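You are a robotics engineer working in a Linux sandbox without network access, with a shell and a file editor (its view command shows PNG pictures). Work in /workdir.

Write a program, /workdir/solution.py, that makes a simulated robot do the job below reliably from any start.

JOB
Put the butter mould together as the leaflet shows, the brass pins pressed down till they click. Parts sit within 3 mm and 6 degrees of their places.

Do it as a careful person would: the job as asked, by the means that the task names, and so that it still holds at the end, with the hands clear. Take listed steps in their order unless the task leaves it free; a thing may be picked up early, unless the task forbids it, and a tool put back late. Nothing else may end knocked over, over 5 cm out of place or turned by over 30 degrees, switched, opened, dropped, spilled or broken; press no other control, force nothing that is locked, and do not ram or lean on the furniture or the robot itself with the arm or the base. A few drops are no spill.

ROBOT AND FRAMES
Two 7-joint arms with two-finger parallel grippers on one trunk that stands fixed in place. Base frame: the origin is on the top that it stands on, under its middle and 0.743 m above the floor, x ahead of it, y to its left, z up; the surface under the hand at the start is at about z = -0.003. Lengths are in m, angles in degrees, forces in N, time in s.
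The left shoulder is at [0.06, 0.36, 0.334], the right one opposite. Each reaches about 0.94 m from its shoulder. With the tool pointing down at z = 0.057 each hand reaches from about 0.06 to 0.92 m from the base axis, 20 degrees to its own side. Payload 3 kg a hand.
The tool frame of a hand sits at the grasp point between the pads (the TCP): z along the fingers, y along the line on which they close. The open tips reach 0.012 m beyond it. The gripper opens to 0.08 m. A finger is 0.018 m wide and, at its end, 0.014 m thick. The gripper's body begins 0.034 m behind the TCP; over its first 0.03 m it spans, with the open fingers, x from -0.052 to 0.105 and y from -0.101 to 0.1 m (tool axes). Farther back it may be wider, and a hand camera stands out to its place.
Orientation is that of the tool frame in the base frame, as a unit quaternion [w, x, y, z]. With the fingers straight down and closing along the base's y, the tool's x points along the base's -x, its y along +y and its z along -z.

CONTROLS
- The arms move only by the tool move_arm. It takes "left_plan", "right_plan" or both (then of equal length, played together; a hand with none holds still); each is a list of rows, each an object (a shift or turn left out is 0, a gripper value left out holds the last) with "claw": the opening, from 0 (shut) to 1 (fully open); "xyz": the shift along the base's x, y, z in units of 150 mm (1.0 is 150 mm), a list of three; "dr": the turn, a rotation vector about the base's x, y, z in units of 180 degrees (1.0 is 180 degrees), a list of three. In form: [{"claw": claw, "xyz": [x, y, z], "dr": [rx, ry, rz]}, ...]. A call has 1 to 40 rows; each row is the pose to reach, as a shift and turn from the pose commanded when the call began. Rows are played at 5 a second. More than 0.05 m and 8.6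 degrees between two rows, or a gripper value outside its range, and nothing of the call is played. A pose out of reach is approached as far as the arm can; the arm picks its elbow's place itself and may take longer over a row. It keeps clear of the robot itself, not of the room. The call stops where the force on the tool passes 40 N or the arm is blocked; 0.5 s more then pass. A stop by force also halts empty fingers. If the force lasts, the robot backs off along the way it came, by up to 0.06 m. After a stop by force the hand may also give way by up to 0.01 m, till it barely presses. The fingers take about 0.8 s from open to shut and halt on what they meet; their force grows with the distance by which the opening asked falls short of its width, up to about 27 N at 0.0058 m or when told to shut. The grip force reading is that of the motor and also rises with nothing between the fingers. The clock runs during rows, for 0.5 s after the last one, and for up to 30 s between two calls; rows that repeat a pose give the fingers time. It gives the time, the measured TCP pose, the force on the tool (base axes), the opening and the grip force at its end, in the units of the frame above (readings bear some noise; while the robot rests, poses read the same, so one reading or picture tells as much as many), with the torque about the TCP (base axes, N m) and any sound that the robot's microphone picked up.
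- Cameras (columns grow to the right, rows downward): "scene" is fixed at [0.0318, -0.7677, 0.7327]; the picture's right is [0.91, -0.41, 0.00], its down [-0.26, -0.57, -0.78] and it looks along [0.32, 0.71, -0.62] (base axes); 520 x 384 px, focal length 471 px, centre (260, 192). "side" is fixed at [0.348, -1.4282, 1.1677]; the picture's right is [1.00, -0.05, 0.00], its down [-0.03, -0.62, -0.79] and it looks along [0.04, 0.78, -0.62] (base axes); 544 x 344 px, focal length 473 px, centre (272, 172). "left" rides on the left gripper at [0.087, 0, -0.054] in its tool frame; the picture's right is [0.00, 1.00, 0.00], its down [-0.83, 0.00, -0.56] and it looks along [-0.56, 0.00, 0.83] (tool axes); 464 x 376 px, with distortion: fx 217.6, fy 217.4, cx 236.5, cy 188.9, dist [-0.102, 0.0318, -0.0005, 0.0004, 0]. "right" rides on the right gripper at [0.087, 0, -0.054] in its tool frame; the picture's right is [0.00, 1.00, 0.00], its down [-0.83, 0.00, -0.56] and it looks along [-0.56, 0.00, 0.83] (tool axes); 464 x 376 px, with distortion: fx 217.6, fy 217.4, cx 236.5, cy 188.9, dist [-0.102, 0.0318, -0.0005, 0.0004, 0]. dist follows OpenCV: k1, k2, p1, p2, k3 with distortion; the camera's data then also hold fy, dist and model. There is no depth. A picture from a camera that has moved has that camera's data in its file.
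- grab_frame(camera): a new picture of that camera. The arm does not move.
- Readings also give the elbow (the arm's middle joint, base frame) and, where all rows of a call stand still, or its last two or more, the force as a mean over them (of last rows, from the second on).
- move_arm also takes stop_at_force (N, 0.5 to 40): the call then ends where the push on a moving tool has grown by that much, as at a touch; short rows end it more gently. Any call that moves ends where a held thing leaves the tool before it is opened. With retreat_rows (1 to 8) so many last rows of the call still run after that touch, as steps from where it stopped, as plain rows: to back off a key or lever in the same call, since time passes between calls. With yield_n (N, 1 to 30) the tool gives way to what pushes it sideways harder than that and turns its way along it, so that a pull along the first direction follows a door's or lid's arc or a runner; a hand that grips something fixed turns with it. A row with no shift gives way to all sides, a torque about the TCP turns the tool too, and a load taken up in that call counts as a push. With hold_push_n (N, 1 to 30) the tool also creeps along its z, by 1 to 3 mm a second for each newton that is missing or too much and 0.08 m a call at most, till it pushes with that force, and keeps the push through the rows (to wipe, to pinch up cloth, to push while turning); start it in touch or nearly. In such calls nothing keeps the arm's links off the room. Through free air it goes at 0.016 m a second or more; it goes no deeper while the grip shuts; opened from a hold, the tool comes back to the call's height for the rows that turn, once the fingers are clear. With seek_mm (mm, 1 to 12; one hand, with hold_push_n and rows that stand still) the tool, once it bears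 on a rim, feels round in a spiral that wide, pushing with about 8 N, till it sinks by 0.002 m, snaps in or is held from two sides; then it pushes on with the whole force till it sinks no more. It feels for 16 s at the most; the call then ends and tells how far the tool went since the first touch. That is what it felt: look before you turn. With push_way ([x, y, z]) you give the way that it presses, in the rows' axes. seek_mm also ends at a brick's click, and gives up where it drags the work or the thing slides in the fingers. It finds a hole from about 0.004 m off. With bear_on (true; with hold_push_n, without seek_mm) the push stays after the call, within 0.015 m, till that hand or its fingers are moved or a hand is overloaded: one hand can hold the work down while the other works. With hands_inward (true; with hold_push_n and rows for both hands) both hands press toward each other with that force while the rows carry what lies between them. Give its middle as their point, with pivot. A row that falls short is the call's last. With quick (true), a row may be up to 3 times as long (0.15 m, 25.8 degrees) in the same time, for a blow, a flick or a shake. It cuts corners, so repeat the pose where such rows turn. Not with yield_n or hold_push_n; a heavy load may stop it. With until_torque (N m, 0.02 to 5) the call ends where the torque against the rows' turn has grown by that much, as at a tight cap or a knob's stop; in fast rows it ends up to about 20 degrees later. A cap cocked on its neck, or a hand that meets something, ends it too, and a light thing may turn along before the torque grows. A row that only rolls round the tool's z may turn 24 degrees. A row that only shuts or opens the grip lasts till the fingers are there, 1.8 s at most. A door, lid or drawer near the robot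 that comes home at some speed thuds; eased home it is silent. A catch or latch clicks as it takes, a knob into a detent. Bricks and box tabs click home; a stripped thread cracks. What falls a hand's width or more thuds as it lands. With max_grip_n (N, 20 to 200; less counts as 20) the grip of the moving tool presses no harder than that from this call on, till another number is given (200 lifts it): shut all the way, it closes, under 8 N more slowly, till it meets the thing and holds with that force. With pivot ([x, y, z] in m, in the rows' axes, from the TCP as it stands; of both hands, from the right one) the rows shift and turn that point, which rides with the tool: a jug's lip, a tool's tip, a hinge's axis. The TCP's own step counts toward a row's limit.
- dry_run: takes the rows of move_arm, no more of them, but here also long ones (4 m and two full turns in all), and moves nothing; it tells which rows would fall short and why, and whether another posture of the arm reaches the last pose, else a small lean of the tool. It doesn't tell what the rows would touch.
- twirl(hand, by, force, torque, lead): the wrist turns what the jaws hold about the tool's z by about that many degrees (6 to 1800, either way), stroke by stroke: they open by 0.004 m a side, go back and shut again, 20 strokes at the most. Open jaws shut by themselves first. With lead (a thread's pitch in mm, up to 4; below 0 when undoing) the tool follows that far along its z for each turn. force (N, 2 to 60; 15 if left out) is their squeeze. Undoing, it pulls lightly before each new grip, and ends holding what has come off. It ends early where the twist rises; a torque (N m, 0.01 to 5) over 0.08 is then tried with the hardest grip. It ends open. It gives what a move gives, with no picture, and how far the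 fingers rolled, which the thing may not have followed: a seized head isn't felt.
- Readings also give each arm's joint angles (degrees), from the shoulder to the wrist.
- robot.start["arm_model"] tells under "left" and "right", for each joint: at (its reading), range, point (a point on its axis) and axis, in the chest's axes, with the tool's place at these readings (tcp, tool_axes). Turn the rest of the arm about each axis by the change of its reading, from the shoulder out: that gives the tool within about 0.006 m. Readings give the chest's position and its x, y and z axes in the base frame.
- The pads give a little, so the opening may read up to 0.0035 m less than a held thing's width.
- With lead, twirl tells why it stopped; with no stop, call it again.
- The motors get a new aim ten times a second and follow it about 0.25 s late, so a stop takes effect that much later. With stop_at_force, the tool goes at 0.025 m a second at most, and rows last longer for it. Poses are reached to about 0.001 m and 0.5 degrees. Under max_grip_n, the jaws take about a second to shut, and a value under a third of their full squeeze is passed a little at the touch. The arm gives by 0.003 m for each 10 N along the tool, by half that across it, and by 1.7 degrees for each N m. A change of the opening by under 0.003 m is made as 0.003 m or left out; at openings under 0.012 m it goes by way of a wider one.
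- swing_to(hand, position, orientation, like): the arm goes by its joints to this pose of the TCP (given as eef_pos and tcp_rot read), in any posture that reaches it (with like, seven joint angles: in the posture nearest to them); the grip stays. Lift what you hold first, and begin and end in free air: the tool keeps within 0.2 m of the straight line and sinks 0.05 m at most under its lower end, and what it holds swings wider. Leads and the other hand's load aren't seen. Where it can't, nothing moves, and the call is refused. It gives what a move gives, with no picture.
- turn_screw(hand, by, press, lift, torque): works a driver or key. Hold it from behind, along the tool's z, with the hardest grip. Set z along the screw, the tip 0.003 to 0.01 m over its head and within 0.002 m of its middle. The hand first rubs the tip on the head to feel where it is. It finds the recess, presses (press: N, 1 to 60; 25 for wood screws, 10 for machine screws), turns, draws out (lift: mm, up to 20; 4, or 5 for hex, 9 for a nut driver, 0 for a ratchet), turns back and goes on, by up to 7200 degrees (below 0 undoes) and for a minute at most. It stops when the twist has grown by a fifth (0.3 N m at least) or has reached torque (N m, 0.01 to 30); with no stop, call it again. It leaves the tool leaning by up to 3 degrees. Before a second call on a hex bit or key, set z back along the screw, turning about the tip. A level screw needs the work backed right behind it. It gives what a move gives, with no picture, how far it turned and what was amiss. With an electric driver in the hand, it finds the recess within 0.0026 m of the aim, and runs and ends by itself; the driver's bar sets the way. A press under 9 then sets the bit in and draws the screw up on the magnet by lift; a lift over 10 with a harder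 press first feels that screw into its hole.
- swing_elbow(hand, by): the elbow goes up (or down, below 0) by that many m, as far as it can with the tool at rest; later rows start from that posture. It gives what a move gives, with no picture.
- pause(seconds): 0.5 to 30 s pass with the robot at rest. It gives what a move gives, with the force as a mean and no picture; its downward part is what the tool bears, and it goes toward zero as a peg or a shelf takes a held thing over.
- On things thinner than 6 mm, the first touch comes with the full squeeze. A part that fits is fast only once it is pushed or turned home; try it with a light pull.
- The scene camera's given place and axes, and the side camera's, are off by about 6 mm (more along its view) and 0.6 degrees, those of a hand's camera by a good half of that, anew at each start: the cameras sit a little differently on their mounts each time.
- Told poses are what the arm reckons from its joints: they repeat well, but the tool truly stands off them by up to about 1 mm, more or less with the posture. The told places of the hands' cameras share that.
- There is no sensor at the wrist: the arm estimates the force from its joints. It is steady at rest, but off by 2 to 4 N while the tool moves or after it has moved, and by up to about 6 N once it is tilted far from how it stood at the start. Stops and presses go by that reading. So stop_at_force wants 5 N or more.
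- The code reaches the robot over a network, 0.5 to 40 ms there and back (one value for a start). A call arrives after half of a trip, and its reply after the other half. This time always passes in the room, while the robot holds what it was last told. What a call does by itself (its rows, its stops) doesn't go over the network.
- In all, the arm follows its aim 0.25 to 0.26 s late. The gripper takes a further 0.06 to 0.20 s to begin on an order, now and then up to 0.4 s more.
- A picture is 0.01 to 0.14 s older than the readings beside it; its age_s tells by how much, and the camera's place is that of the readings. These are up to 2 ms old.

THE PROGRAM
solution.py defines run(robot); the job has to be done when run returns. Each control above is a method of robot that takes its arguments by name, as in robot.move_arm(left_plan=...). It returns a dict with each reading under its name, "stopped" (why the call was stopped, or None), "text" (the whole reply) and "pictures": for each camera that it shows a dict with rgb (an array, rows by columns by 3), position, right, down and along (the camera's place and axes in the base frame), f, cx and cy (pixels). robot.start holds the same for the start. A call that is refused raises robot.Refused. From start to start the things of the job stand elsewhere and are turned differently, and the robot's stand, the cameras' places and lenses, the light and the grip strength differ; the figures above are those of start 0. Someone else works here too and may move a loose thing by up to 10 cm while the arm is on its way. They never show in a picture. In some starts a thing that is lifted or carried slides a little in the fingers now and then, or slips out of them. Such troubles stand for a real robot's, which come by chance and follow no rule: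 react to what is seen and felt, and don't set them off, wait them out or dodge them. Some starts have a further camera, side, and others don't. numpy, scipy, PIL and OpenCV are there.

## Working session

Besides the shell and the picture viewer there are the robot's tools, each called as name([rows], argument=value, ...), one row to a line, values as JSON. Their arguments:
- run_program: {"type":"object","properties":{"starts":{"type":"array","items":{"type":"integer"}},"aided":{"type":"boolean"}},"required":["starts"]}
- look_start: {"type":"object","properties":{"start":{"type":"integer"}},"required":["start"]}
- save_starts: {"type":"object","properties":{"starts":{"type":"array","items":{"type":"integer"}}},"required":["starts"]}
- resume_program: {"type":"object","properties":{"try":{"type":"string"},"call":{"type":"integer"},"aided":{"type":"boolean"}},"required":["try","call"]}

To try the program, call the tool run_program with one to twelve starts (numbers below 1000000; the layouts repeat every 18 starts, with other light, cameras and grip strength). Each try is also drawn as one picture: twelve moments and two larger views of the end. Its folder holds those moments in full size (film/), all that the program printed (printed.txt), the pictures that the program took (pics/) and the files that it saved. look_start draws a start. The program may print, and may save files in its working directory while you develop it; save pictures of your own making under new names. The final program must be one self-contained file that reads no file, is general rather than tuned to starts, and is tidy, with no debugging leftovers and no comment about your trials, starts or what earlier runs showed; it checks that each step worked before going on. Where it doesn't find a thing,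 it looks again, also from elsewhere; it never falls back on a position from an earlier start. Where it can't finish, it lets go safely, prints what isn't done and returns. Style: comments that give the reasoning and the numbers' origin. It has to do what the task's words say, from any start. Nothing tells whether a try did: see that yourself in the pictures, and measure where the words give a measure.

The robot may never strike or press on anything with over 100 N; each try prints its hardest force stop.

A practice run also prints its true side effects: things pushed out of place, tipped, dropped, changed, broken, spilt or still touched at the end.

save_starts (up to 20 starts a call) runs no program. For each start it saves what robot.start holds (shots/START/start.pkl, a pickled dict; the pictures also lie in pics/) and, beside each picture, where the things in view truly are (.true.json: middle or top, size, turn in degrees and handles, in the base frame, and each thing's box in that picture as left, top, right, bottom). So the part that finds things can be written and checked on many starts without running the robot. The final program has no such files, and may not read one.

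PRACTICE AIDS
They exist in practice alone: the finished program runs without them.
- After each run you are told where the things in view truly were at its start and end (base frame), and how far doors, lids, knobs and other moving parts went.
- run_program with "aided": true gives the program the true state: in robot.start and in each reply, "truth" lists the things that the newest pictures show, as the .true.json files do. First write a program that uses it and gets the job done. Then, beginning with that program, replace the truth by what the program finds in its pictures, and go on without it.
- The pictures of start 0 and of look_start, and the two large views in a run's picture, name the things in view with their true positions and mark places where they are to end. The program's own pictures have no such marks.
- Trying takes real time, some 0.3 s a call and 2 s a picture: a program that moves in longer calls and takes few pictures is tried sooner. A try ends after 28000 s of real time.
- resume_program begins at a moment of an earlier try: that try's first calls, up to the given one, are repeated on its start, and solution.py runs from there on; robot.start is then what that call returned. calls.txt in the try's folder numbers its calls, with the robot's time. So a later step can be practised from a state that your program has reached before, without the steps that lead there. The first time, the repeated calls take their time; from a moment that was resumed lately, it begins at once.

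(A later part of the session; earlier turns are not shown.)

```bash
cd /workdir && cat src/d_arm.py
```

```text
# ---------------------------------------------------------------------------
# The arms
# ---------------------------------------------------------------------------

CAMERA = pose((0.087, 0, -0.054)) @ turn("y", -34)  # a hand camera in its tool frame, looking along z
# The foot and the leaning pole of the stand between the arms.
STAND = joined([boxes_around([cuboid(110, 110, (0, 60)), cuboid((-110, 70), 56, (60, 115))], 5 * MM),
                capsule(np.array([0, 0, 0.11]), (-0.12, 0, 0.9), 0.03)])


def hand_solids(opening):
    """Fingers and body of a hand in its tool frame, from the gripper's data and its looks."""
    w = opening / 2 / MM
    fingers = [cuboid(width, (w * s, (w + thick) * s), z) for s in BOTH
               for width, thick, z in ((20, 15, (-10, 12)), (21, 21, (-22, -10)), (23, 27, (-36, -22)))]
    body = [cuboid(46, 204, (-60, -34)), cuboid(64, 204, (-100, -60)), cuboid((-52, -20), 44, (-80, -45)),
            cuboid((78, 107), 26, (-78, -46)), cuboid((30, 100), 24, (-125, -70))]  # camera and its rod
    return fingers, body


def hand_boxes(opening, margin=MM):
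    """The hand, with a margin round the fingers, which are aimed by eye, and thrice that round the rest."""
    fingers, body = hand_solids(opening)
    return joined([boxes_around(fingers, margin), boxes_around(body, 3 * margin)])


def spun(v, axis, angle):
    """Vectors turned about a unit axis."""
    along, angle = (v @ axis)[..., None] * axis, angle[..., None]
    return along + np.cos(angle) * (v - along) + np.sin(angle) * np.cross(axis, v)


def angle_about(axis, u, v):
    """The turn about the axis that brings u nearest to v."""
    return np.arctan2(np.cross(u, v) @ axis, (u * v).sum(-1) - (u @ axis) * (v @ axis))


def angle_giving(axis, u, v, product, branch):
    """The turn of u about the axis after which u . v equals the product (NaN if there is none)."""
    most = norm(np.cross(u, axis), axis=-1) * norm(np.cross(v, axis), axis=-1) + 1e-12
    cosine = (product - (u @ axis) * (v @ axis)) / most
    return angle_about(axis, u, v) + branch * np.arccos(np.where(abs(cosine) <= 1, cosine, np.nan))


class Chain:
    """Kinematics and bulk of one arm, from robot.start["arm_model"]. Works on stacks of postures."""

    def __init__(self, model, chest):
        self.rest, self.limits = np.radians(model["at"]), np.radians(model["range"])
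        p = self.points = apply(chest, model["point"])
        a = np.array(model["axis"]) @ chest[:3, :3].T
        a = self.axes = a / norm(a, axis=1, keepdims=True)
        self.tool = chest @ pose(model["tcp"], Rotation.from_matrix(np.transpose(model["tool_axes"])).as_matrix())
        self.shoulder = p[0]
        self.twists = np.zeros((7, 4, 4))
        self.twists[:, :3, :3], self.twists[:, :3, 3] = np.cross(np.eye(3), a[:, None]), np.cross(p, a)
        forearm = p[4] + a[4] * ((p[3] - p[4]) @ a[4])
        flange = self.tool[:3, 2]
        # Capsules 0.1 to 0.13 m thick round the links and joint housings, by carrying joint.
        links = [(0, capsule(p[0] - (0, 0, 0.33), p[0], 0.06)),
                 (0, capsule(p[1] - 0.07 * a[1], p[1] + 0.07 * a[1], 0.065)),
                 *[(0, capsule(p[0] - (0, 0, 0.14), p[0] + 0.07 * s * a[1], 0.055)) for s in BOTH],
                 (1, capsule(p[1], p[2], 0.06)),
                 (2, capsule(p[3] - 0.06 * a[3], p[3] + 0.06 * a[3], 0.06)),
                 (3, capsule(forearm, p[4], 0.06)),
                 (4, capsule(p[5] - 0.08 * a[5], p[5] + 0.08 * a[5], 0.05)),
                 (6, capsule(p[6] - 0.05 * flange, p[6] - 0.14 * flange, 0.05))]
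        self.carrier, self.links = [j for j, _ in links], joined([c for _, c in links])
        # The arm's fixed foot is 0.14 m high and wide, and longer to the rear.
        self.foot = moved(pose(p[0] * (1, 1, 0)), boxes_around([cuboid((-90, 0), 6, (0, 100))], 0.07))

    def shifts(self, q):
        """How each link has moved from the rest posture: (n, 7, 4, 4)."""
        angle = (np.atleast_2d(q) - self.rest)[..., None, None]
        D = np.eye(4) + np.sin(angle) * self.twists + (1 - np.cos(angle)) * (self.twists @ self.twists)
        for j in range(1, 7):
            D[:, j] = D[:, j - 1] @ D[:, j]
        return D

    def forward(self, q):
        return self.shifts(q)[:, 6] @ self.tool

    def inverse(self, targets):
        """Postures (n, 48, 7) for n tool poses, each with a cost: infinite if it is not possible.

        The last joint is tried every 15 degrees. The other six then follow in closed
        form, in two branches, since axes 1 to 3 meet in the shoulder and 5 and 6 in the wrist.
        """
        a, (shoulder, elbow, wrist, flange) = self.axes, self.points[[0, 3, 4, 6]]
        back = (self.tool @ inv(targets))[:, None, None]  # takes each target to the rest pose

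        def backward(v, joints):
            v = (back[..., :3, :3] @ v[..., None])[..., 0]
            for j in joints:
                v = spun(v, a[j], d[j])
            return v

        across = np.cross((0, 0, 1), targets[:, None, None, :3, 3] - shoulder)
        across /= norm(across, axis=-1, keepdims=True)  # axes 4 and 6 of an upright arm
        d = {6: angle_about(a[6], backward(across, ()), a[5]) + np.radians(np.arange(0, 360, 15))[:, None]}
        reach = spun(backward(shoulder, ()) + back[..., :3, 3] - flange, a[6], d[6]) + flange - wrist
        fore, upper = wrist - elbow, shoulder - elbow
        bend = -np.sign(angle_about(a[3], fore, upper))
        d[3] = angle_giving(a[3], fore, upper, (fore @ fore + upper @ upper - (reach ** 2).sum(-1)) / 2, bend)
        folded = spun(upper, a[3], -d[3]) - fore
        d[5] = angle_giving(a[5], reach, a[4], folded @ a[4], np.array(BOTH))
        d[4] = angle_about(a[4], spun(reach, a[5], d[5]), folded)
        first, second = (backward(axis, (6, 5, 4, 3)) for axis in a[:2])
        d[2] = (angle_giving(a[2], first, a[1], 0, 1) + self.rest[2] + np.pi / 2) % np.pi - np.pi / 2 - self.rest[2]
        d[1] = angle_about(a[1], spun(first, a[2], d[2]), a[0])
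        d[0] = angle_about(a[0], spun(spun(second, a[2], d[2]), a[1], d[1]), a[1])
        q = self.rest + np.stack(np.broadcast_arrays(*(d[j] for j in range(7))), -1)
        centre = self.limits.mean(1)
        q = (q - centre + np.pi) % (2 * np.pi) - np.pi + centre
        spare = np.degrees(np.minimum(q - self.limits[:, 0], self.limits[:, 1] - q).min(-1))
        lean = np.degrees(np.arccos(np.clip(backward(across, (6, 5, 4)) @ a[3], -1, 1)))
        # An upright elbow, untwisted links and room to the joints' limits cost least.
        cost = (lean / 30) ** 2 + abs(q[..., 2]) / 4 + q[..., 4] ** 2 + np.maximum(0, 12 - spare) / 6
        cost = np.where((spare > 3) & (lean < 65), cost, np.inf)
        return q.reshape(-1, 48, 7), cost.reshape(-1, 48)

    def best(self, targets):
        q, cost = self.inverse(targets)
        return q[np.arange(len(q)), cost.argmin(1)], cost.min(1)

    def boxes(self, q, on_tool):
        D = self.shifts(q)
        links = Boxes(D[:, self.carrier] @ self.links.T, self.links.size)
        return joined([links, moved(D[:, 6] @ self.tool, on_tool)])

    def room(self, q, on_tool, obstacles):
        """Clearance of each posture from the obstacles and from the arm's own column."""
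        boxes = self.boxes(q, on_tool)
        boxes.size[5:9, 3] += 0.01  # the robot places its elbow itself, so the outer links need some play
        T, size = some(boxes, 7)
        column = clearance(Boxes(inv(self.shifts(q)[:, :1]) @ T, size), some(self.links, 0, 4))
        return np.minimum(clearance(some(boxes, 5), obstacles), column - 0.005)


@cache
def grasps(shape):
    """Ways to hold a part: tool poses in its frame, with their widths and a cost.

    The fingers come through any face of the grip box, 24 mm deep (a pad's length) or
    till 2 mm short of the far face. Best is upright and in the middle; where that
    leaves no room, the hand shifts along the part or tilts about the line it closes on.
    """
    middle, size = shape.grip.mean(0), np.ptp(shape.grip, axis=0)
    found = []
    for axes in Rotation.create_group("O").as_matrix():
        length, width, height = abs(size @ axes)
        if width > 0.07:
            continue
        shifts = (0,) if length < 0.05 else np.linspace(-1, 1, 3 if length < 0.1 else 5) * (length / 2 - 0.02)
        depths = min(0.024, height - 0.002) * np.array([1] if shape.is_round else [1, 0.6])
        for spin, shift, depth, tilt in itertools.product((0, 30, 60) if shape.is_round else (0,), shifts, depths,
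                                                          (0, 14, -14, 27, -27, 40, -40, 55, -55)):
            # Tilted, a corner of the 20 mm wide tip reaches deepest.
            reach = 0.012 * np.cos(np.radians(tilt)) + 0.01 * np.sin(np.radians(abs(tilt)))
            tool = pose(middle, axes) @ pose((shift, 0, depth - reach - height / 2)) @ turn("y", tilt)
            found.append((turn("z", spin) @ tool, width, abs(tilt) / 20 + abs(shift) / 0.02 + (depth < depths[0])))
    return [np.array(column) for column in zip(*found)]


class Arm:
    """One arm's controls. All arms share `readings`, the robot's latest reply."""

    def __init__(self, robot, hand, readings):
        self.robot, self.hand, self.readings = robot, hand, readings
        chest = pose(readings["chest position"], np.transpose(readings["chest axes"]))
        self.chain = Chain(readings["arm_model"][hand], chest)
        self.mount = Frame(None, pose(), play(3, 0.35))  # how its camera sits off the told pose
        self.parked = False
        self.failures = []  # tool poses that it could not get to
        self.clicked = False

    @property
    def T(self):
        w, x, y, z = self.readings[self.hand + "_tcp_rot"]
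        return pose(self.readings[self.hand + "_eef_pos"], Rotation.from_quat([x, y, z, w]).as_matrix())

    @property
    def joints(self):
        return np.radians(self.readings[self.hand + "_joint angles"])

    @property
    def opening(self):
        return self.readings[self.hand + "_gripper_width"]

    @property
    def force(self):
        return np.array(self.readings[self.hand + "_wrist_force"])

    @property
    def boxes(self):
        hand = hand_boxes(self.opening, 0)
        T, size = some(self.chain.boxes(self.joints, hand), 0, len(self.chain.carrier))
        return joined([Boxes(T[0], size), moved(self.T, hand)])  # the told pose is more exact than the model's

    def failure(self, target, why):
        """A setback to raise; the pose is remembered, so that the next plan is another."""
        self.failures.append(target)
        return Setback(f"the {self.hand} arm {why}")

    def aversion(self, targets):
        """Extra cost of tool poses over or under a failed one, fading out at 6 cm or about 35 degrees."""
        cost = np.zeros(len(targets))
        for gap in (targets - T for T in self.failures):
            cost += 12 * np.maximum(1 - norm(gap[:, :2, 3], axis=1) / 0.06 - norm(gap[:, :3, :3], axis=(1, 2)) / 0.85, 0)
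        return cost

    def play(self, rows, **options):
        reply = self.robot.move_arm(**{self.hand + "_plan": rows}, **options)
        self.readings.update(reply)
        self.clicked |= any(sound in str(reply.get("heard")) for sound in ("snap", "click"))

    def rows_to(self, target, step):
        shift, twist = (target - self.T)[:3, 3], to_vector(target @ inv(self.T))[3:]
        count = min(40, 1 + int(max(norm(shift) / step, np.degrees(norm(twist)) / 6)))
        return [{"xyz": (shift * t / 0.15).tolist(), "dr": (twist * t / np.pi).tolist()}
                for t in np.arange(1, count + 1) / count]

    def rehearse(self, target):
        """Make sure that the robot's own guard and joint limits allow a straight move."""
        if "fall short" in self.robot.dry_run(**{self.hand + "_plan": self.rows_to(target, 0.015)})["text"]:
            raise self.failure(target, "cannot reach down")

    def move(self, target, step=0.03, **options):
        """A straight move of the tool, `step` a row."""
        self.play(self.rows_to(target, step), **options)

    def set_opening(self, width):
        self.play([{"claw": min(1.0, float(width) / 0.08)}])

    def swing(self, goal, on_tool, obstacles):
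        """Go to a posture by a free way."""
        self.parked = False
        for q in self.route(goal, on_tool, obstacles):
            T = self.chain.forward(q)[0]
            x, y, z, w = Rotation.from_matrix(T[:3, :3]).as_quat().tolist()
            try:
                self.readings.update(self.robot.swing_to(hand=self.hand, position=T[:3, 3].tolist(),
                                                         orientation=[w, x, y, z], like=np.degrees(q).tolist()))
            except self.robot.Refused:
                # Then the same way in straight pieces, which cut its arcs by under 1 cm.
                pieces = np.linspace(self.joints, q, 2 + int(abs(q - self.joints).sum() / 0.3))
                for piece in self.chain.forward(pieces[1:]):
                    self.move(piece)
                    if self.readings["stopped"]:
                        break
            if self.readings["stopped"] or differs(self.T, T, 0.01, 5):
                raise self.failure(T, "did not get through")

    def bearing(self, point):
        x, y = (point - self.chain.shoulder)[:2]
        return np.degrees(np.arctan2(y, x))

    def out(self, bearing, radius, height):
        """A frame at this bearing and distance from the shoulder, with x pointing outward."""
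        return pose(self.chain.shoulder * (1, 1, 0)) @ turn("z", bearing) @ pose((radius, 0, height))

    def route(self, goal, on_tool, obstacles):
        """Postures to swing through: straight in the joints if that is free.

        Else a tree of ways grows from each end towards high postures till the two meet.
        """
        chain = self.chain

        def free_part(a, b):
            """How far the straight way from a to b is free; it keeps a third back from what blocks it."""
            q = np.linspace(a, b, 3 + int(abs(b - a).max() / 0.05))
            blocked = chain.room(q, on_tool, obstacles) < margin
            return q[blocked.argmax() * 2 // 3] if blocked.any() else b

        def grow(tree, target):
            way = min(tree, key=lambda way: norm((way[-1] - target) * (1, 1, 1, 1, 0.5, 0.5, 0.3)))
            tree.append(way + [free_part(way[-1], target)])
            return tree[-1]

        def targets():
            yield goal
            attitudes = [turn("z", -self.bearing(T[:3, 3])) @ pose(axes=T[:3, :3])
                         for T in chain.forward([self.joints, goal])]
            draws = np.random.default_rng(0).uniform((-140, 0.22, 0.25, 0), (140, 0.6, 0.85, 360), (400, 4))
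            q, cost = chain.best(np.array([self.out(*place) @ turn("z", spin) @ attitude
                                           for *place, spin in draws for attitude in attitudes]))
            slews = np.linspace(self.joints[0], goal[0], 7)  # also each end's posture, turned at the shoulder
            q = np.vstack([q[cost < 2]] + [np.r_[slew, end[1:]] for slew in slews for end in (self.joints, goal)])
            q = q[chain.room(q, on_tool, obstacles) > margin]
            yield from q[np.argsort(norm(q - self.joints, axis=1) ** 2 + norm(q - goal, axis=1) ** 2)]

        # 2 cm of room if that can be had. An elbow next to a wall has less.
        for margin in np.minimum((0.02, 0.006), chain.room([self.joints, goal], on_tool, obstacles).min()) - MM:
            trees = [[[self.joints]], [[goal]]]
            for target, order in zip(targets(), itertools.cycle(BOTH)):
                first, second = trees[::order]
                tip = grow(first, target)[-1]
                if grow(second, tip)[-1] is tip:
                    way, legs = trees[0][-1] + trees[1][-1][-2::-1], []
                    while len(way) > 1:  # skip the corners that can be cut
                        skip = next((k for k in range(len(way) - 1, 1, -1) if free_part(way[0], way[k]) is way[k]), 1)
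                        legs, way = legs + self.legs(way[0], way[skip]), way[skip:]
                    return legs
        raise self.failure(chain.forward(goal)[0], "has no free way")

    def legs(self, a, b):
        """A way cut into legs well inside swing_to's limits on straying and sinking, lest it choose another."""
        path = self.chain.forward(np.linspace(a, b, 15))[:, :3, 3]
        if (norm(path - np.linspace(path[0], path[-1], 15), axis=1).max() < 0.15
                and path[:, 2].min() > path[[0, -1], 2].min() - 0.035):
            return [b]
        return self.legs(a, (a + b) / 2) + self.legs((a + b) / 2, b)
```

```bash
cd /workdir && sed -n 1,300p src/e_job.py
```

```text
# ---------------------------------------------------------------------------
# The job
# ---------------------------------------------------------------------------

HOVER = 0.12  # straight moves begin this far over a grip or seat: more than a pin's length
SPARE = 0.016  # the fingers open this much wider than the part
TOUCH = 8  # N; twice the error of the force reading
CATCH = 0.006  # a pin meets its catch this far from home
PRESS = 31  # N; a push fit takes up to about 25, and the force reading may be off by 6
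# Where to try a seat, in mm along and across the pads; the slots catch a part about 1 mm each way.
PECKS = [(0, 0), (0.3, 0), (-1.5, 0), (1.5, 0), (-3, 0), (3, 0), (0, -1.5), (0, 1.5)]
# A part that touches down within so many mm of home is in (6 if not listed). On its slot's
# rim the block or a side stops at least 3.5 mm short, a pin on its catch 6 and beside its hole 14.
HOME = {BLOCK: 2.5, SIDE: 2.2, PIN: 10.5}
DETOUR = 5  # setting a part down to grip it anew costs as much as the most awkward direct grasp
# In the table's frame: its top, and the walls' beams 2 cm behind it and 8 cm to its left.
ROOM = boxes_around([cuboid(3000, 3000, (-100, 0)), cuboid((435, 900), 3000, (0, 2000)),
                     cuboid(3000, (765, 1200), (0, 2000))])

# One carry: who takes which part how, and where on which support it goes; postures are those at HOVER.
# With no support, the part stays in its slot and serves to drag what it sits in to the spot.
Carry = namedtuple("Carry", "cost arm part grasp width start support spot end")


class Job:
    def __init__(self, robot):
        self.robot, readings = robot, dict(robot.start)
        self.arms = self.left, self.right = [Arm(robot, hand, readings) for hand in ("left", "right")]
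        self.feet = joined([STAND] + [arm.chain.foot for arm in self.arms])
        self.scene = Scene()
        self.room = None  # boxes in the table's frame, once that is found
        self.base = None
        self.doubtful = []  # things that have to be looked for before going on
        self.seated = []
        self.unpressed = []  # pins that stand on their catch

    # -- getting about ------------------------------------------------------

    def other(self, arm):
        return self.left if arm is self.right else self.right

    def load(self, arm):
        return next((thing for thing in self.scene.things if thing.parent is arm), None)

    def on_tool(self, arm):
        part = self.load(arm)
        return joined([hand_boxes(arm.opening)] + ([moved(part.local, part.shape.boxes)] if part else []))

    def obstacles(self, arm, other_links=None, without=None):
        """All that the arm could hit. Of the other arm, which can make way, maybe only the first links."""
        # The robot's own guard keeps a hand about 1 cm off the other arm and over 3 cm off the feet.
        groups = [STAND, grown(some(self.other(arm).boxes, 0, other_links), 0.01)]
        groups += [grown(each.chain.foot, 0.035) for each in self.arms]
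        groups += [grown(some(self.other(arm).boxes, 0, 1), 0.018)]  # its shoulder, however that is turned
        groups += [thing.boxes for thing in self.scene.things if thing.parent is not arm and thing is not without]
        return joined(groups + ([moved(self.scene.table.T, self.room)] if self.room else []))

    def rate(self, arm, targets, obstacles):
        """Postures for these tool poses, and their costs; 4 cm of room are wanted."""
        q, cost = arm.chain.best(targets)
        possible = np.isfinite(cost)
        room = arm.chain.room(q[possible], self.on_tool(arm), obstacles)
        cost[possible] += np.where(room > 0, 150 * np.maximum(0.04 - room, 0), np.inf)
        cost[possible] += abs(q[possible] - arm.joints).max(1) / 4
        return np.nan_to_num(q), cost + arm.aversion(targets)

    def swing(self, arm, goal):
        arm.swing(goal, self.on_tool(arm), self.obstacles(arm))

    def park(self, arm, keep_clear):
        """Hold the hand high, away from the table's middle and the other arm, the shoulder turned off these boxes."""
        outward = np.sign(arm.chain.shoulder[1])
        reaches = ((0.45, 0.45), (0.45, 0.55), (0.33, 0.55), (0.3, 0.75), (0.27, 0.85))  # radius and height
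        places = itertools.product(range(-70, 141, 10), reaches)
        targets = np.array([arm.out(bearing * outward, *place) @ DOWN for bearing, place in places])
        q, cost = self.rate(arm, targets, joined([self.obstacles(arm), grown(keep_clear, 0.025)]))
        for point, distance in ((self.scene.table.T[:3, 3], 0.5), (self.other(arm).chain.shoulder, 0.85)):
            cost += 15 * np.maximum(distance - norm(targets[:, :2, 3] - point[:2], axis=1), 0)
        cost += abs(q[:, 0]) / 2 - 300 * clearance(some(arm.chain.boxes(q, self.on_tool(arm)), 1, 5), keep_clear, 0.04)
        if np.isinf(cost.min()):
            raise Setback(f"the {arm.hand} arm cannot make way")
        self.swing(arm, q[cost.argmin()])
        arm.parked = True

    def travel(self, arm, goal):
        """Swing to a posture, after the other arm has made way for that and for going down from there."""
        other, (T, size) = self.other(arm), arm.chain.boxes(goal, self.on_tool(arm))
        wanted = joined([Boxes(raised(T[0], -depth), size) for depth in (0, HOVER)])
        if not other.parked or clearance(moved(pose()[None], some(other.boxes, 1)), wanted)[0] < 0.03:
            self.park(other, wanted)
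        self.swing(arm, goal)

    # -- looking ------------------------------------------------------------

    def picture(self, arm):
        arm.readings.update(self.robot.pause(seconds=0.5))  # pictures lag the readings, so come to rest first
        picture = self.robot.grab_frame(camera=arm.hand)["pictures"][arm.hand]
        return View(picture, arm.mount, joined([self.feet, self.left.boxes, self.right.boxes]))

    def look_at(self, point, distance, arms, slant=0, heading=None):
        """A picture of the point by the best placed of the arms; the heading counts from its bearing."""
        ways = np.array(list(itertools.product(range(-180, 180, 15), (0, 12, 24, 36, 48), (1, 1.25))))
        penalty = abs(ways[:, 1] - slant) / 15 + 4 * (ways[:, 2] - 1)
        if heading is not None:
            penalty += abs((ways[:, 0] - heading + 180) % 360 - 180) / 30
        options = []
        for arm in arms:
            targets = [pose(point) @ turn("z", arm.bearing(point) + yaw) @ turn("y", -lean) @ DOWN
                       @ pose((0, 0, -distance * farther)) @ inv(CAMERA) for yaw, lean, farther in ways]
            q, cost = self.rate(arm, np.array(targets), self.obstacles(arm, 1))
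            options += zip(cost + penalty, q, itertools.repeat(arm))
        cost, q, arm = min(options, key=lambda option: option[0])
        if np.isfinite(cost):
            with suppress(Setback):  # the callers make do with fewer pictures
                self.travel(arm, q)
                return [self.picture(arm)]
        return []

    def overview(self, heading=None):
        """Four pictures along the table; from 0.42 m each shows about 0.8 x 0.5 m."""
        stations = ((self.right, -0.45), (self.right, -0.1), (self.left, 0.4), (self.left, 0.1))
        views = []
        for arm, y in stations:
            point = apply(self.scene.table.T, (0, y, 0))
            views += self.look_at(point, 0.42, [arm], 0, heading) or self.look_at(point, 0.42, self.arms, 0, heading)
        return views

    def survey(self, attempt):
        """Find the table and all things, and calibrate the cameras on them."""
        scene, right = self.scene, self.right
        for arm in self.arms:
            arm.move(raised(arm.T, max(0.42 - arm.T[2, 3], 0)))  # well above the leaflet
        views = [self.picture(arm) for arm in self.arms]
        # Till the walls are known only the right arm swings, drawn in over the table.
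        bearing = np.clip(right.bearing(right.T[:3, 3]), -40, 40)
        for heading in np.array([90, 35, -30]) + 10 * attempt:
            target = right.out(bearing, 0.36, 0.45) @ turn("z", heading - bearing) @ turn("y", 10) @ DOWN
            q, cost = self.rate(right, target[None], self.obstacles(right))
            if np.isfinite(cost[0]):
                self.swing(right, q[0])
                views.append(self.picture(right))
        scene.things = []
        fill = scene.find_table(views)
        note('table', fill, to_vector(scene.table.T))  #DEV
        if fill < 0.15:
            raise Setback("the table was not found")
        centre = scene.table.T[:3, 3]

        def discover(shape, freedom, enough):
            thing = Thing(shape, scene.table, pose(), freedom)
            scene.things += [thing] + [Thing(part, thing, slot, SLOTTED) for part, slot in RACKS.get(shape, ())]
            match = scene.find(thing, views, centre, TABLE[1] / 2)
            note('discover', thing, match, np.round([r[0] for r in scene.results], 2))  #DEV
            if match < enough:
                raise Setback(f"the {shape.name} was not found")
            thing.freedom, thing.home = LYING, thing.local
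            return thing

        # Till the things are known, keep above the tallest of them, the leaflet.
        self.room = joined([ROOM, boxes_around([cuboid(*TABLE / MM, (0, 270))])])
        views += self.overview(None if attempt == 0 else 120 * attempt)
        scene.find_table(views)
        leaflet = discover(LEAFLET, LYING + play((0, 0, 2), 0), 0.15)  # its top does not show against the wall
        self.room = joined([ROOM, boxes_around([cuboid(*TABLE / MM, (0, 115))])])  # the next tallest are the pins
        note('table', to_vector(scene.table.T))  #DEV
        self.base = discover(BASE, LYING + play((0, 0, 10), 0), SURE)
        for arm, heading in itertools.product(self.arms, (-70, 70)):
            views += self.look_at(self.base.middle, 0.27, [arm], 24, heading)
        unknowns = [scene.table, self.left.mount, self.right.mount]
        scene.adjust(views, unknowns + [self.base], (12, 8, 5, 3, 2))
        scene.adjust(views, [leaflet], (12, 8, 5, 3))
        for shape in (LONG_DRAINER, SHORT_DRAINER, PRESSER, BLOCK, YOKE, YOKE):
            discover(shape, LYING, SEEN)
        scene.things.remove(leaflet)  # its model is too rough to calibrate on
        scene.adjust(views[5:], unknowns + scene.things + views[5:], (5, 3, 2, 2))
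        scene.things.append(leaflet)
        self.room = ROOM
        note('calibrated', *unknowns, *scene.things)  #DEV

    def observe(self, arm, wanted):
        """Take a picture; measure the arm's load and the wanted thing, and notice what was moved."""
        scene, view, part = self.scene, self.picture(arm), self.load(arm)
        if part:
            self.check_grip(arm)
            scene.follow(part, view)
        found = wanted is scene.table or scene.track(wanted, view)
        for thing in scene.things:
            if thing.parent is scene.table and thing is not wanted and thing.shape is not LEAFLET:
                match, count = scene.match(scene.group(thing), [view])
                if count > 50 and match < 0.3:
                    scene.track(thing, view)
        if not found:
            self.doubtful.append(wanted)
            raise Setback(f"the {wanted.shape.name} is not where it was")
        return view

    def seek(self, thing):
        """Look for a thing that may be gone from its place: from several sides, then all over the table."""
        centre, views = thing.middle, []
        arms = [arm for arm in self.arms if not self.load(arm)]
        for heading in (-60, 60, 180, None):
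            views += self.look_at(centre, 0.28, arms, 12, heading) if heading else self.overview()
            if len(views) > 1:
                seat = thing.rest
                if self.scene.locate(thing, views, centre, 0.2 if heading else 0.8):
                    # The job allows 3 mm and 6 degrees; a little of that is left for the error of measuring.
                    if thing in self.seated and (thing.parent is not self.base or differs(seat, thing.local, 2.5 * MM, 5)):
                        self.seated.remove(thing)
                    return
        if thing not in self.seated:
            raise Setback(f"the {thing.shape.name} was not found")
        print(f"Felt, but not confirmed by sight: the seat of a {thing.shape.name}.")

    # -- planning -----------------------------------------------------------

    def reach(self, arm, part, T, tools, widths):
        """For the part at T, the cost of each grasp (infinite if not possible) and its posture at HOVER."""
        around, itself = self.obstacles(arm, 1, part), moved(T, part.shape.boxes)
        obstacles = joined([around, itself])
        targets, lifts = T @ tools, np.array([raised(pose(), height) for height in (0, HOVER / 2, HOVER)])
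        costs, postures = np.full(len(tools), np.inf), np.zeros((len(tools), 7))
        from_above = (targets[:, 2, 2] < 0.1) & (abs(targets[:, 2, 1]) < 0.35)
        for width in np.unique(widths.round(4)):
            hand = hand_boxes(min(width + SPARE, 0.08))
            index = np.flatnonzero(from_above & (widths.round(4) == width))
            index = index[clearance(moved(targets[index], hand), obstacles, MM) > 0]
            index = index[clearance(moved(targets[index], hand_boxes(width - 2 * MM)), around, MM) > 0]
            if not len(index):
                continue
            q, cost = arm.chain.inverse((lifts @ targets[index, None]).reshape(-1, 4, 4))
            q, cost = q.reshape(len(index), 3, -1, 7), cost.reshape(len(index), 3, -1).max(1)
            for _ in range(4):  # the cheapest postures in turn, till one has room
                rows = np.flatnonzero(np.isfinite(cost.min(1)) & np.isinf(costs[index]))
                best = cost[rows].argmin(1)
                room = arm.chain.room(q[rows, :, best].reshape(-1, 7), hand, obstacles).reshape(-1, 3)
                cramped = 50 * np.maximum(0.04 - room[:, 2], 0)  # up there, only the robot and the walls are near
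                costs[index[rows]] = np.where(room.min(1) > 0, cost[rows, best] + cramped, np.inf)
                postures[index[rows]], cost[rows, best] = q[rows, 2, best], np.inf
        blind = (targets @ CAMERA)[:, 2, 2] > -0.2  # a camera that looks level misses what is under the hand
        return costs + 3 * blind + arm.aversion(targets), postures

    def free_spots(self, part):
        """Poses on the table in front of the robot, 9 cm clear of all things and apart from each other."""
        table, shape = self.scene.table, part.shape
        places = np.array([pose((x, y, 0)) for x in np.arange(-0.3, 0.31, 0.03) for y in np.arange(-0.57, 0.58, 0.03)])
        places = places[(table.T @ places)[:, 0, 3] > 0.15]
        others = joined([thing.boxes for thing in self.scene.things if thing is not part] + [self.feet])
        places = places[clearance(moved(table.T @ places, boxes_around([cuboid(0, 0, (0, 10))], 0.09)), others) > 0]
        # An arm is at its best about 0.5 m from its shoulder.
        reaches = [norm((table.T @ places)[:, :2, 3] - arm.chain.shoulder[:2], axis=1) for arm in self.arms]
        chosen = []
        for place in places[norm(np.subtract(reaches, 0.5), axis=0).argsort()]:
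            if len(chosen) < 5 and all(norm(place - old) > 0.12 for old in chosen):
                chosen.append(place)
        rests = [pose()] if part.T[2, 2] > 0.9 and shape is not PIN else resting_poses(shape)
        return [place @ turn("z", yaw) @ rest for place in chosen for rest in rests for yaw in range(0, 360, 60)]

    def plan(self, parts, seats):
        """The cheapest carry of one of the parts to a seat, or to a spot from where that is easy.

        Where no hand has room at a part or at a seat, it is a shift of that drainer or of the mould.
        """
        shape, table = parts[0].shape, self.scene.table
        tools, widths, costs = grasps(shape)
        if parts[0].parent in self.arms:  # only the grasp that it has will do for this carry
            part, arm = parts[0], parts[0].parent
            tools, widths, costs = np.r_[tools, [inv(part.local)]], np.r_[widths, arm.opening], np.r_[costs, 0]
            takes = {(arm, part): (np.r_[np.full(len(costs) - 1, np.inf), 0], np.zeros((len(costs), 7)))}
        else:
            takes = {(arm, part): self.reach(arm, part, part.T, tools, widths) for arm in self.arms for part in parts}
            for part in parts:
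                if part.parent is not table and all(np.isinf(takes[arm, part][0].min()) for arm in self.arms):
                    return self.plan_shift(part.parent, part.rest, shape)

        def puts(support, spot):
            return {arm: self.reach(arm, parts[0], support.T @ spot, tools, widths) for arm in self.arms}

        def carries(support, spot, put, extra):
            for (arm, part), (take, starts) in takes.items():
                total = costs + take + put[arm][0] + extra
                k = total.argmin()
                yield Carry(total[k], arm, part, tools[k], widths[k], starts[k], support, spot, put[arm][1][k])

        options, seating = [], {arm: np.inf if seats else 0 for arm in self.arms}
        for seat in seats:
            ways = [(seat @ E, puts(self.base, seat @ E)) for E in equal_turns(shape)]
            if all(np.isinf(put[arm][0].min()) for _, put in ways for arm in self.arms) and len(takes) > 1:
                return self.plan_shift(self.base, seat, shape)
            for spot, put in ways:
                options += carries(self.base, spot, put, 0)
                seating = {arm: np.minimum(seating[arm], put[arm][0]) for arm in self.arms}
        for spot in self.free_spots(parts[0]):
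            if any(option.cost < DETOUR + 2 for option in options):
                break
            put = puts(table, spot)
            onward = min((costs + put[arm][0] + seating[arm]).min() for arm in self.arms)
            options += carries(table, spot, put, DETOUR + onward)
        if all(np.isinf(option.cost) for option in options):
            raise Setback(f"no way was found to bring the {shape.name} to its seat")
        return min(options, key=lambda option: option.cost)
```

```bash
cd /workdir && sed -n 300,600p src/e_job.py; cat src/z_rec.py src/x_resume.py
```

```text
        return min(options, key=lambda option: option.cost)

    def plan_shift(self, support, slot, shape):
        """A drag of a drainer or the mould, by a part that sits in it, that makes room for a hand at the slot.

        It stays within 4 cm and 24 degrees of where it was found: the job allows 5 cm and 30.
        """
        table, members = self.scene.table, self.scene.group(support)
        shifts = [np.zeros(3)] + [turn("z", a)[:3, 0] * r for a in range(0, 360, 20) for r in (0.02, 0.04)]
        spots = np.array([pose(shift) @ support.home @ turn("z", a) for shift in shifts for a in range(-24, 25, 12)])
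        others = joined([thing.boxes for thing in self.scene.things if thing not in members] + [self.feet])
        gaps = clearance(moved(table.T @ np.r_[spots, [support.local]], support.shape.boxes), others)
        spots = spots[gaps[:-1] >= min(6 * MM, gaps[-1])]
        tools, widths, costs = grasps(shape)
        upright = (costs == 0) & (tools[:, 2, 2] < -0.9)
        width = widths[upright].min()
        hands = [moved(table.T @ spots @ slot @ tool, hand_boxes(width + SPARE))
                 for tool in tools[upright & (widths < width + MM)]]
        room = np.max([clearance(hand, joined([others, moved(table.T, ROOM)]), 0.2) for hand in hands], 0)
        for spot in spots[np.argsort(-room)[:12]]:
            options, before = [], (support.rest, support.offset)
            for part, arm in itertools.product([t for t in members if t.shape in (BLOCK, SIDE, END, PIN)], self.arms):
                tools, widths, costs = grasps(part.shape)
                take, starts = self.reach(arm, part, part.T, tools, widths)
                support.put(table, spot, LYING)
                put, ends = self.reach(arm, part, part.T, tools, widths)
                support.rest, support.offset = before
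                total = costs + take + put + 20 * part.shape.is_round  # a pin cannot steer
                total[abs(starts - ends).max(1) > 1] = np.inf  # no change of posture under way
                k = total.argmin()
                options.append(Carry(total[k], arm, part, tools[k], widths[k], starts[k], None, spot, None))
            if any(np.isfinite(option.cost) for option in options) and differs(spot, support.local, 0.01, 6):
                return min(options, key=lambda option: option.cost)
        raise Setback(f"there is no room for a hand at the {support.shape.name}")

    # -- handling -----------------------------------------------------------

    def check_grip(self, arm):
        """Notice that the load has left the fingers: no part is thinner than 7 mm."""
        part = self.load(arm)
        if part and arm.opening < 0.005:
            part.hand_to(self.scene.table, LYING)
            part.rest[2, 3] = 0
            self.doubtful.append(part)
            raise Setback(f"the {part.shape.name} slipped out of the fingers")

    def grip(self, carry):
        arm, part, scene = carry.arm, carry.part, self.scene
        ground, planned = part if part.parent is scene.table else part.parent, part.T
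        self.travel(arm, carry.start)
        opening = min(carry.width + SPARE, 0.08)
        arm.set_opening(opening)
        for height in (0.05, 0.03):  # at 0.03 the fingertips are still over the part
            view = self.observe(arm, ground)
            if part is not ground:
                scene.adjust([view], [ground, part], (4, 3, 2))
            note('aim', part, *scene.match([part], [view]))  #DEV
            target = part.T @ carry.grasp
            if (differs(planned, part.T, 0.012, 8)
                    or clearance(moved(target[None], hand_boxes(opening)), self.obstacles(arm, 0)) < -4 * MM):
                raise Setback(f"things near the {part.shape.name} have been moved")
            arm.rehearse(target)
            arm.move(raised(target, height), 0.015)
        arm.move(target, 0.005, stop_at_force=TOUCH)
        if differs(arm.T, target, 3 * MM, 3):
            raise arm.failure(target, f"met something on the way to the {part.shape.name}")
        arm.set_opening(0)
        if abs(arm.opening - carry.width) > 0.0045:  # the pads give by up to 3.5 mm
            arm.set_opening(opening)
            raise arm.failure(target, f"missed the {part.shape.name}")

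    def ungrip(self, arm):
        arm.set_opening(arm.opening + SPARE)
        arm.move(raised(arm.T, 0.06), 0.01)

    def drag(self, carry):
        """Slide what the part sits in over the table to the spot."""
        arm, support, table = carry.arm, carry.part.parent, self.scene.table
        self.grip(carry)
        hold = inv(support.T) @ arm.T
        target = table.T @ carry.spot @ hold
        arm.move(raised(target, (arm.T - target)[2, 3]), 0.002, stop_at_force=2 * TOUCH)
        support.put(table, inv(table.T) @ arm.T @ inv(hold), LYING)
        self.ungrip(arm)
        self.observe(arm, support)

    def take(self, carry):
        arm, part = carry.arm, carry.part
        self.grip(carry)
        # The pads centre the part as planned; along them it stays as the hand has met it.
        error = to_vector(inv(arm.T) @ part.T @ carry.grasp) * (1, 0, 1, 0, 1, 0)
        level = pose(axes=Rotation.align_vectors([(0, 1, 0), arm.T[2, :3]], np.eye(3)[1:], [np.inf, 1])[0].as_matrix())
        part.put(arm, from_vector(error) @ inv(carry.grasp), HELD, level)
        arm.move(raised(arm.T, 0.03), 0.005)  # gently out of its slot
        arm.move(raised(arm.T, HOVER - 0.03), 0.015)
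        self.check_grip(arm)

    def put(self, carry):
        """Lower the load into its spot till it touches. If that is too early, lift, look and aim again."""
        arm, part, support, spot = carry.arm, carry.part, carry.support, carry.spot
        planned = support.T
        self.travel(arm, carry.end)

        def over(height, lean=pose()):
            T = raised(support.T @ spot @ lean @ inv(part.local), height)
            return pose(np.cross(T[:3, 1], (0, 0, along * MM)) + T[:3, 1] * across * MM) @ T

        heights = np.arange(0.006, HOVER, 0.002)
        rising = moved(np.array([raised(support.T @ spot, h) for h in heights]), part.shape.boxes)
        entry = heights[np.argmax(clearance(rising, self.obstacles(arm, 0)) > 5 * MM)]
        for attempt, (along, across) in enumerate(PECKS[:1] + PECKS):
            self.observe(arm, support)
            if differs(planned, support.T, 0.012, 5):
                raise Setback("the mould has been moved")
            arm.rehearse(over(-4 * MM))
            arm.move(over(entry), 0.015)
            if attempt == 0:
                continue  # the deciding picture is the one from just above the spot
            if part.shape is SIDE and support is self.base:
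                # One end first: that end, 8 mm lower than the other, dips in with 2 mm
                # to spare and slides up to the slot's end, which lines up the other.
                for shift in (-2, 0.8):
                    arm.move(over(6.3 * MM, place_mm(shift, 0, 0) @ turn("y", 2.7)), 0.002, stop_at_force=TOUCH)
            arm.clicked = False
            arm.move(over(-4 * MM, place_mm(0.6 * (part.shape is SIDE), 0, 0)), 0.002, stop_at_force=TOUCH)
            self.check_grip(arm)
            short = (arm.T - over(0))[2, 3]
            note('short', short * 1000, attempt, part)  #DEV
            if short < (HOME.get(part.shape, 6) if support is self.base else 10) * MM:
                part.put(support, spot, SLOTTED if support is self.base else LYING)
                return self.ungrip(arm)
            arm.move(raised(arm.T, entry - short), 0.01)
        raise arm.failure(arm.T, f"did not get the {part.shape.name} into its place")

    def press(self, pin):
        """Press the pin down with the shut fingertips, harder step by step, till it clicks."""
        ways = np.array(list(itertools.product(range(0, 360, 15), (0, 14, -14, 27, -27))))
        head = pose((0, 0, PIN.corners[:, 2].max()))
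        # Upright, the tips press with their middle; tilted, with their lower edge.
        tools = np.array([head @ turn("z", yaw) @ DOWN @ turn("y", tilt) @ pose((0.007 * np.sign(tilt), 0, -0.012))
                          for yaw, tilt in ways])
        options = []
        for arm in self.arms:
            cost, q = self.reach(arm, pin, pin.T, raised(tools, CATCH), np.zeros(len(tools)))
            options += zip(cost + abs(ways[:, 1]) / 10 + abs(q - arm.joints).max(1), tools, q, itertools.repeat(arm))
        cost, tool, q, arm = min(options, key=lambda option: option[0])
        if np.isinf(cost):
            raise Setback("no hand has room to press the pin")
        self.travel(arm, q)
        self.observe(arm, self.base)
        home = pin.T @ tool
        arm.rehearse(raised(home, -6 * MM))  # under the full push the arm's aim lies that low
        arm.set_opening(0)
        arm.move(raised(home, CATCH + 0.008), 0.015)
        arm.clicked, unloaded = False, arm.force
        arm.move(raised(home, -2 * MM), 0.002, stop_at_force=TOUCH)
        for _ in range(14):
            if arm.clicked or norm(arm.force - unloaded) > PRESS:
                break
            arm.move(raised(arm.T, -1.5 * MM), MM)
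        proud = (arm.T - home)[2, 3]
        note('press', arm.hand, arm.clicked, proud * 1000, to_vector(inv(DOWN) @ tool))  #DEV
        arm.move(raised(arm.T, 0.05), 0.01)
        arm.set_opening(0.05)
        if not arm.clicked and proud > CATCH / 2:
            if proud > HOME[PIN] * MM:  # it is not in the base's hole after all
                self.seated.remove(self.unpressed.pop())
            raise arm.failure(home, "did not make the pin click")
        self.unpressed.remove(pin)

    def inspect(self, arm, newest):
        """Look at the mould, and doubt each part that could be out of place and does not show in it.

        Those are the newest, a side till a yoke holds it, and a yoke till the pins are in.
        """
        view, shapes = self.observe(arm, self.base), [part.shape for part in self.seated]
        for part in self.seated:
            if part is newest or (part.shape is SIDE and YOKE not in shapes) or (part.shape is YOKE and PIN not in shapes):
                self.scene.adjust([view], [part], (2, 2))
                match, count = self.scene.match([part], [view])
                if part is newest or match < SEEN: note('seat', part, match, count)  #DEV
                if match < SEEN and (count > 30 or part is newest):
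                    self.doubtful.append(part)

    def rise(self):
        """Bring the hands straight up out of the work."""
        for arm in self.arms:
            missing = self.scene.table.T[2, 3] + 0.2 - arm.T[2, 3]
            if missing > 0.01:
                arm.move(raised(arm.T, min(missing, HOVER)), 0.02)

    def advance(self):
        """Clear up one doubt, or make one press, carry or shift towards the first step that is not done."""
        if self.doubtful:
            self.seek(self.doubtful[0])
            return self.doubtful.pop(0)
        if self.unpressed:
            return self.press(self.unpressed[0])
        shape, seats = self.missing()[0]
        parts = [t for t in self.scene.things if t.shape is shape and t not in self.seated]
        begun = [part for part in parts if part.parent in self.arms or part.parent is self.base]
        carry = self.plan(begun or parts, seats)
        arm, part = carry.arm, carry.part
        note('plan', arm.hand, part, carry.cost, to_vector(inv(DOWN) @ carry.grasp), 'DRAG' if not carry.support else 'seat' if carry.support is self.base else 'TABLE', carry.spot[:3, 3])  #DEV
        if not carry.support:
            return self.drag(carry)
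        part.haunts = [place for place in ((part.parent, part.rest), (carry.support, carry.spot))
                       if isinstance(place[0], Thing)]
        if not self.load(arm):
            self.take(carry)
        self.put(carry)
        if carry.support is self.base:
            self.seated.append(part)
            if shape is not PIN:
                self.inspect(arm, part)
            elif not arm.clicked:
                self.unpressed.append(part)

    def persist(self, tries, step, *arguments):
        """Do a step, beginning it anew after a setback. The last try's setback is passed on."""
        for left in reversed(range(tries)):
            try:
                return step(*arguments)
            except (Setback, self.robot.Refused) as setback:
                note('SETBACK', str(setback))  #DEV
                for arm in self.arms:
                    with suppress(Setback):
                        self.check_grip(arm)
                if not left:
                    raise
                print(f"Setback: {setback}.")
                self.rise()

    def missing(self):
        """The leaflet's steps that are still to do, each with its empty seats."""
        steps = [(shape, [seat for seat in seats if not any(
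            part.shape is shape and norm((part.rest - seat)[:3, 3]) < 0.01 for part in self.seated)])
            for shape, seats in STEPS]
        return [step for step in steps if step[1]]

    def assemble(self):
        for _ in range(45):  # ten parts, and room for detours and repairs
            if self.doubtful or self.unpressed or self.missing():
                self.persist(6, self.advance)
                self.rise()

    def let_go(self, arm):
        """Set a load down on a free spot, or else on whatever is under it."""
        with suppress(Setback, self.robot.Refused):
            self.put(self.plan([self.load(arm)], []))
        if self.load(arm):
            arm.move(raised(arm.T, -arm.T[2, 3]), 0.005, stop_at_force=TOUCH)
            self.load(arm).hand_to(self.scene.table, LYING)
            self.ungrip(arm)
        self.rise()

    def finish(self):
        """Empty the hands and take them away from the mould."""
        for arm in self.arms:
            if self.load(arm):
                self.let_go(arm)
        self.rise()
        for arm in self.arms:
            with suppress(Setback):
                if not arm.parked:
                    self.park(arm, self.base.boxes)


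def run(robot):
    job = Job(robot)
    for attempt in range(4):
        try:
            job.survey(attempt)
            break
        except (Setback, robot.Refused) as setback:
            print(f"Setback: {setback}.")
    else:
        print("Not done: nothing was put together, since not all things were found.")
        return
    if SURVEY_ONLY: return  #DEV
    try:
        job.assemble()
    except (Setback, robot.Refused) as setback:
        print(f"Giving up: {setback}.")
    job.finish()
    left = ", ".join(shape.name for shape, _ in job.missing())
    print(f"Not done: {left}." if left else "The butter mould is put together.")


# ======== development recorder (not part of the final file) ========
import pickle as _pk, time as _tm, traceback as _tb
LOG = []; TXT = []; STATE = {}; JOB = []
_NAMES = {'butter mould base':BASE,'carved print block':BLOCK,'grooved side':SIDE,'end piece':END,'wooden yoke':YOKE,'brass pin':PIN,'butter presser':PRESSER,'long drainer':LONG_DRAINER,'short drainer':SHORT_DRAINER,'leaflet':LEAFLET}
_U = np.array([1e3] * 3 + [57.3] * 3)
def _fmt(x):
    if isinstance(x, Thing):
        tr = next((o['truth'] for n, k, o in LOG[::-1] if 'truth' in o and any(_NAMES.get(t['name']) is x.shape for t in o['truth'])), [])
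        c = apply(x.T, (x.shape.corners.min(0) + x.shape.corners.max(0)) / 2); yaw = np.degrees(np.arctan2(x.T[1, 0], x.T[0, 0]))
        per = 360 / len(equal_turns(x.shape))
        e = [np.r_[(c - t['centre']) * 1e3, (yaw - t['yaw'] - 90 * (x.shape is LEAFLET) + per / 2) % per - per / 2, t['tilt']] for t in tr if _NAMES.get(t['name']) is x.shape]
        return '<%s off%s%s>' % (x.shape.name.split()[0], _fmt((x.offset * _U).round(1)), ' err' + _fmt(min(e, key=lambda v: norm(v[:3])).round(1)) if e else '')
    if isinstance(x, Frame): return _fmt((x.offset * _U).round(2))
    if isinstance(x, (np.ndarray, list, tuple)): return '[' + ' '.join('%g' % round(float(v), 3) for v in np.ravel(x)) + ']'
    if isinstance(x, (float, np.floating)): return '%.2f' % x
    return str(x)
def _snap():
    if not JOB: return
    j = JOB[0]; sc = j.scene; key = lambda p: 'table' if p is sc.table else p.hand if isinstance(p, Arm) else sc.things.index(p)
    i = max([i for i, l in enumerate(LOG) if l[0] == 'grab_frame'], default=0)
    STATE[i] = dict(things=[(t.shape.name, key(t.parent), t.rest.copy(), t.offset.copy(), t.freedom, t in j.seated) for t in sc.things], table=(sc.table.rest, sc.table.offset), mounts={a.hand: a.mount.offset for a in j.arms})
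def note(*a): TXT.append('%d> ' % (len(LOG) - 1) + ' '.join(_fmt(x) for x in a))
_run = run; _init = Job.__init__
def _i(s, r): _init(s, r); JOB.append(s)
Job.__init__ = _i
class _Rec:
    def __init__(s, r): s.r = r; s.start = r.start; s.Refused = r.Refused; LOG.append(('start', {}, r.start))
    def __getattr__(s, n):
        def f(**k):
            if n != 'pause' and LOG[-1][0] == 'grab_frame': _snap()
            try: o = getattr(s.r, n)(**k)
            except s.Refused as e:
                LOG.append((n, k, {'refused': str(e)})); note('REFUSED', n, e); raise
            LOG.append((n, k, o))
            h = k.get('hand') or k.get('camera') or ('left' if 'left_plan' in k else 'right')
            x = [l for l in o['text'].split('\n') if l and not l.startswith(('time', 'left_', 'right_', 'chest', 'left joints', 'right joints'))] if n != 'grab_frame' else []
            if h + '_eef_pos' in o and (n != 'pause' or len(x) > 1):
                off = ''
                if 'like' in k and abs(np.array(k['like']) - o[h + '_joint angles']).max() > 8: off = 'OFF ' + _fmt(np.round(k['like']))
                TXT.append('  #%d ' % (len(LOG) - 1) + ' '.join(_fmt(v) for v in (n[:4], h[0], o['time'], np.array(o[h + '_eef_pos']) * 1e3, np.round(o[h + '_joint angles']), o[h + '_wrist_force'], o[h + '_gripper_width'] * 1e3, o['stopped'] or '', ' | '.join(x), off)))
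            return o
        return f
def run(robot):
    t0 = _tm.time()
    try: _run(_Rec(robot))
    finally:
        _snap(); print('cpu', round(_tm.process_time()), 'calls', len(LOG), 'pics', sum(l[0] == 'grab_frame' for l in LOG))
        _pk.dump(LOG, open('log.pkl', 'wb')); _pk.dump(STATE, open('state.pkl', 'wb')); open('notes.txt', 'w').write('\n'.join(TXT) + '\n')
def resumed(robot, run, i):
    """a Job as it stood after picture i of an earlier run"""
    L=_pk.load(open(f'/workdir/runs/{run}/log.pkl','rb'));st=_pk.load(open(f'/workdir/runs/{run}/state.pkl','rb'))[i]
    robot.start={**L[0][2],**robot.start}
    j=Job(robot);sc=j.scene;sc.table.rest,sc.table.offset=st['table'];j.room=ROOM;by={s.name:s for s in _NAMES.values()}
    for a in j.arms:a.mount.offset=st['mounts'][a.hand]
    sc.things=[Thing(by[t[0]],None,t[2],t[4]) for t in st['things']]
    for th,t in zip(sc.things,st['things']):
        th.parent=sc.table if t[1]=='table' else getattr(j,t[1]) if isinstance(t[1],str) else sc.things[t[1]];th.offset=t[3]
        if t[5]:j.seated.append(th)
        if th.shape is BASE:j.base=th
    return j
```

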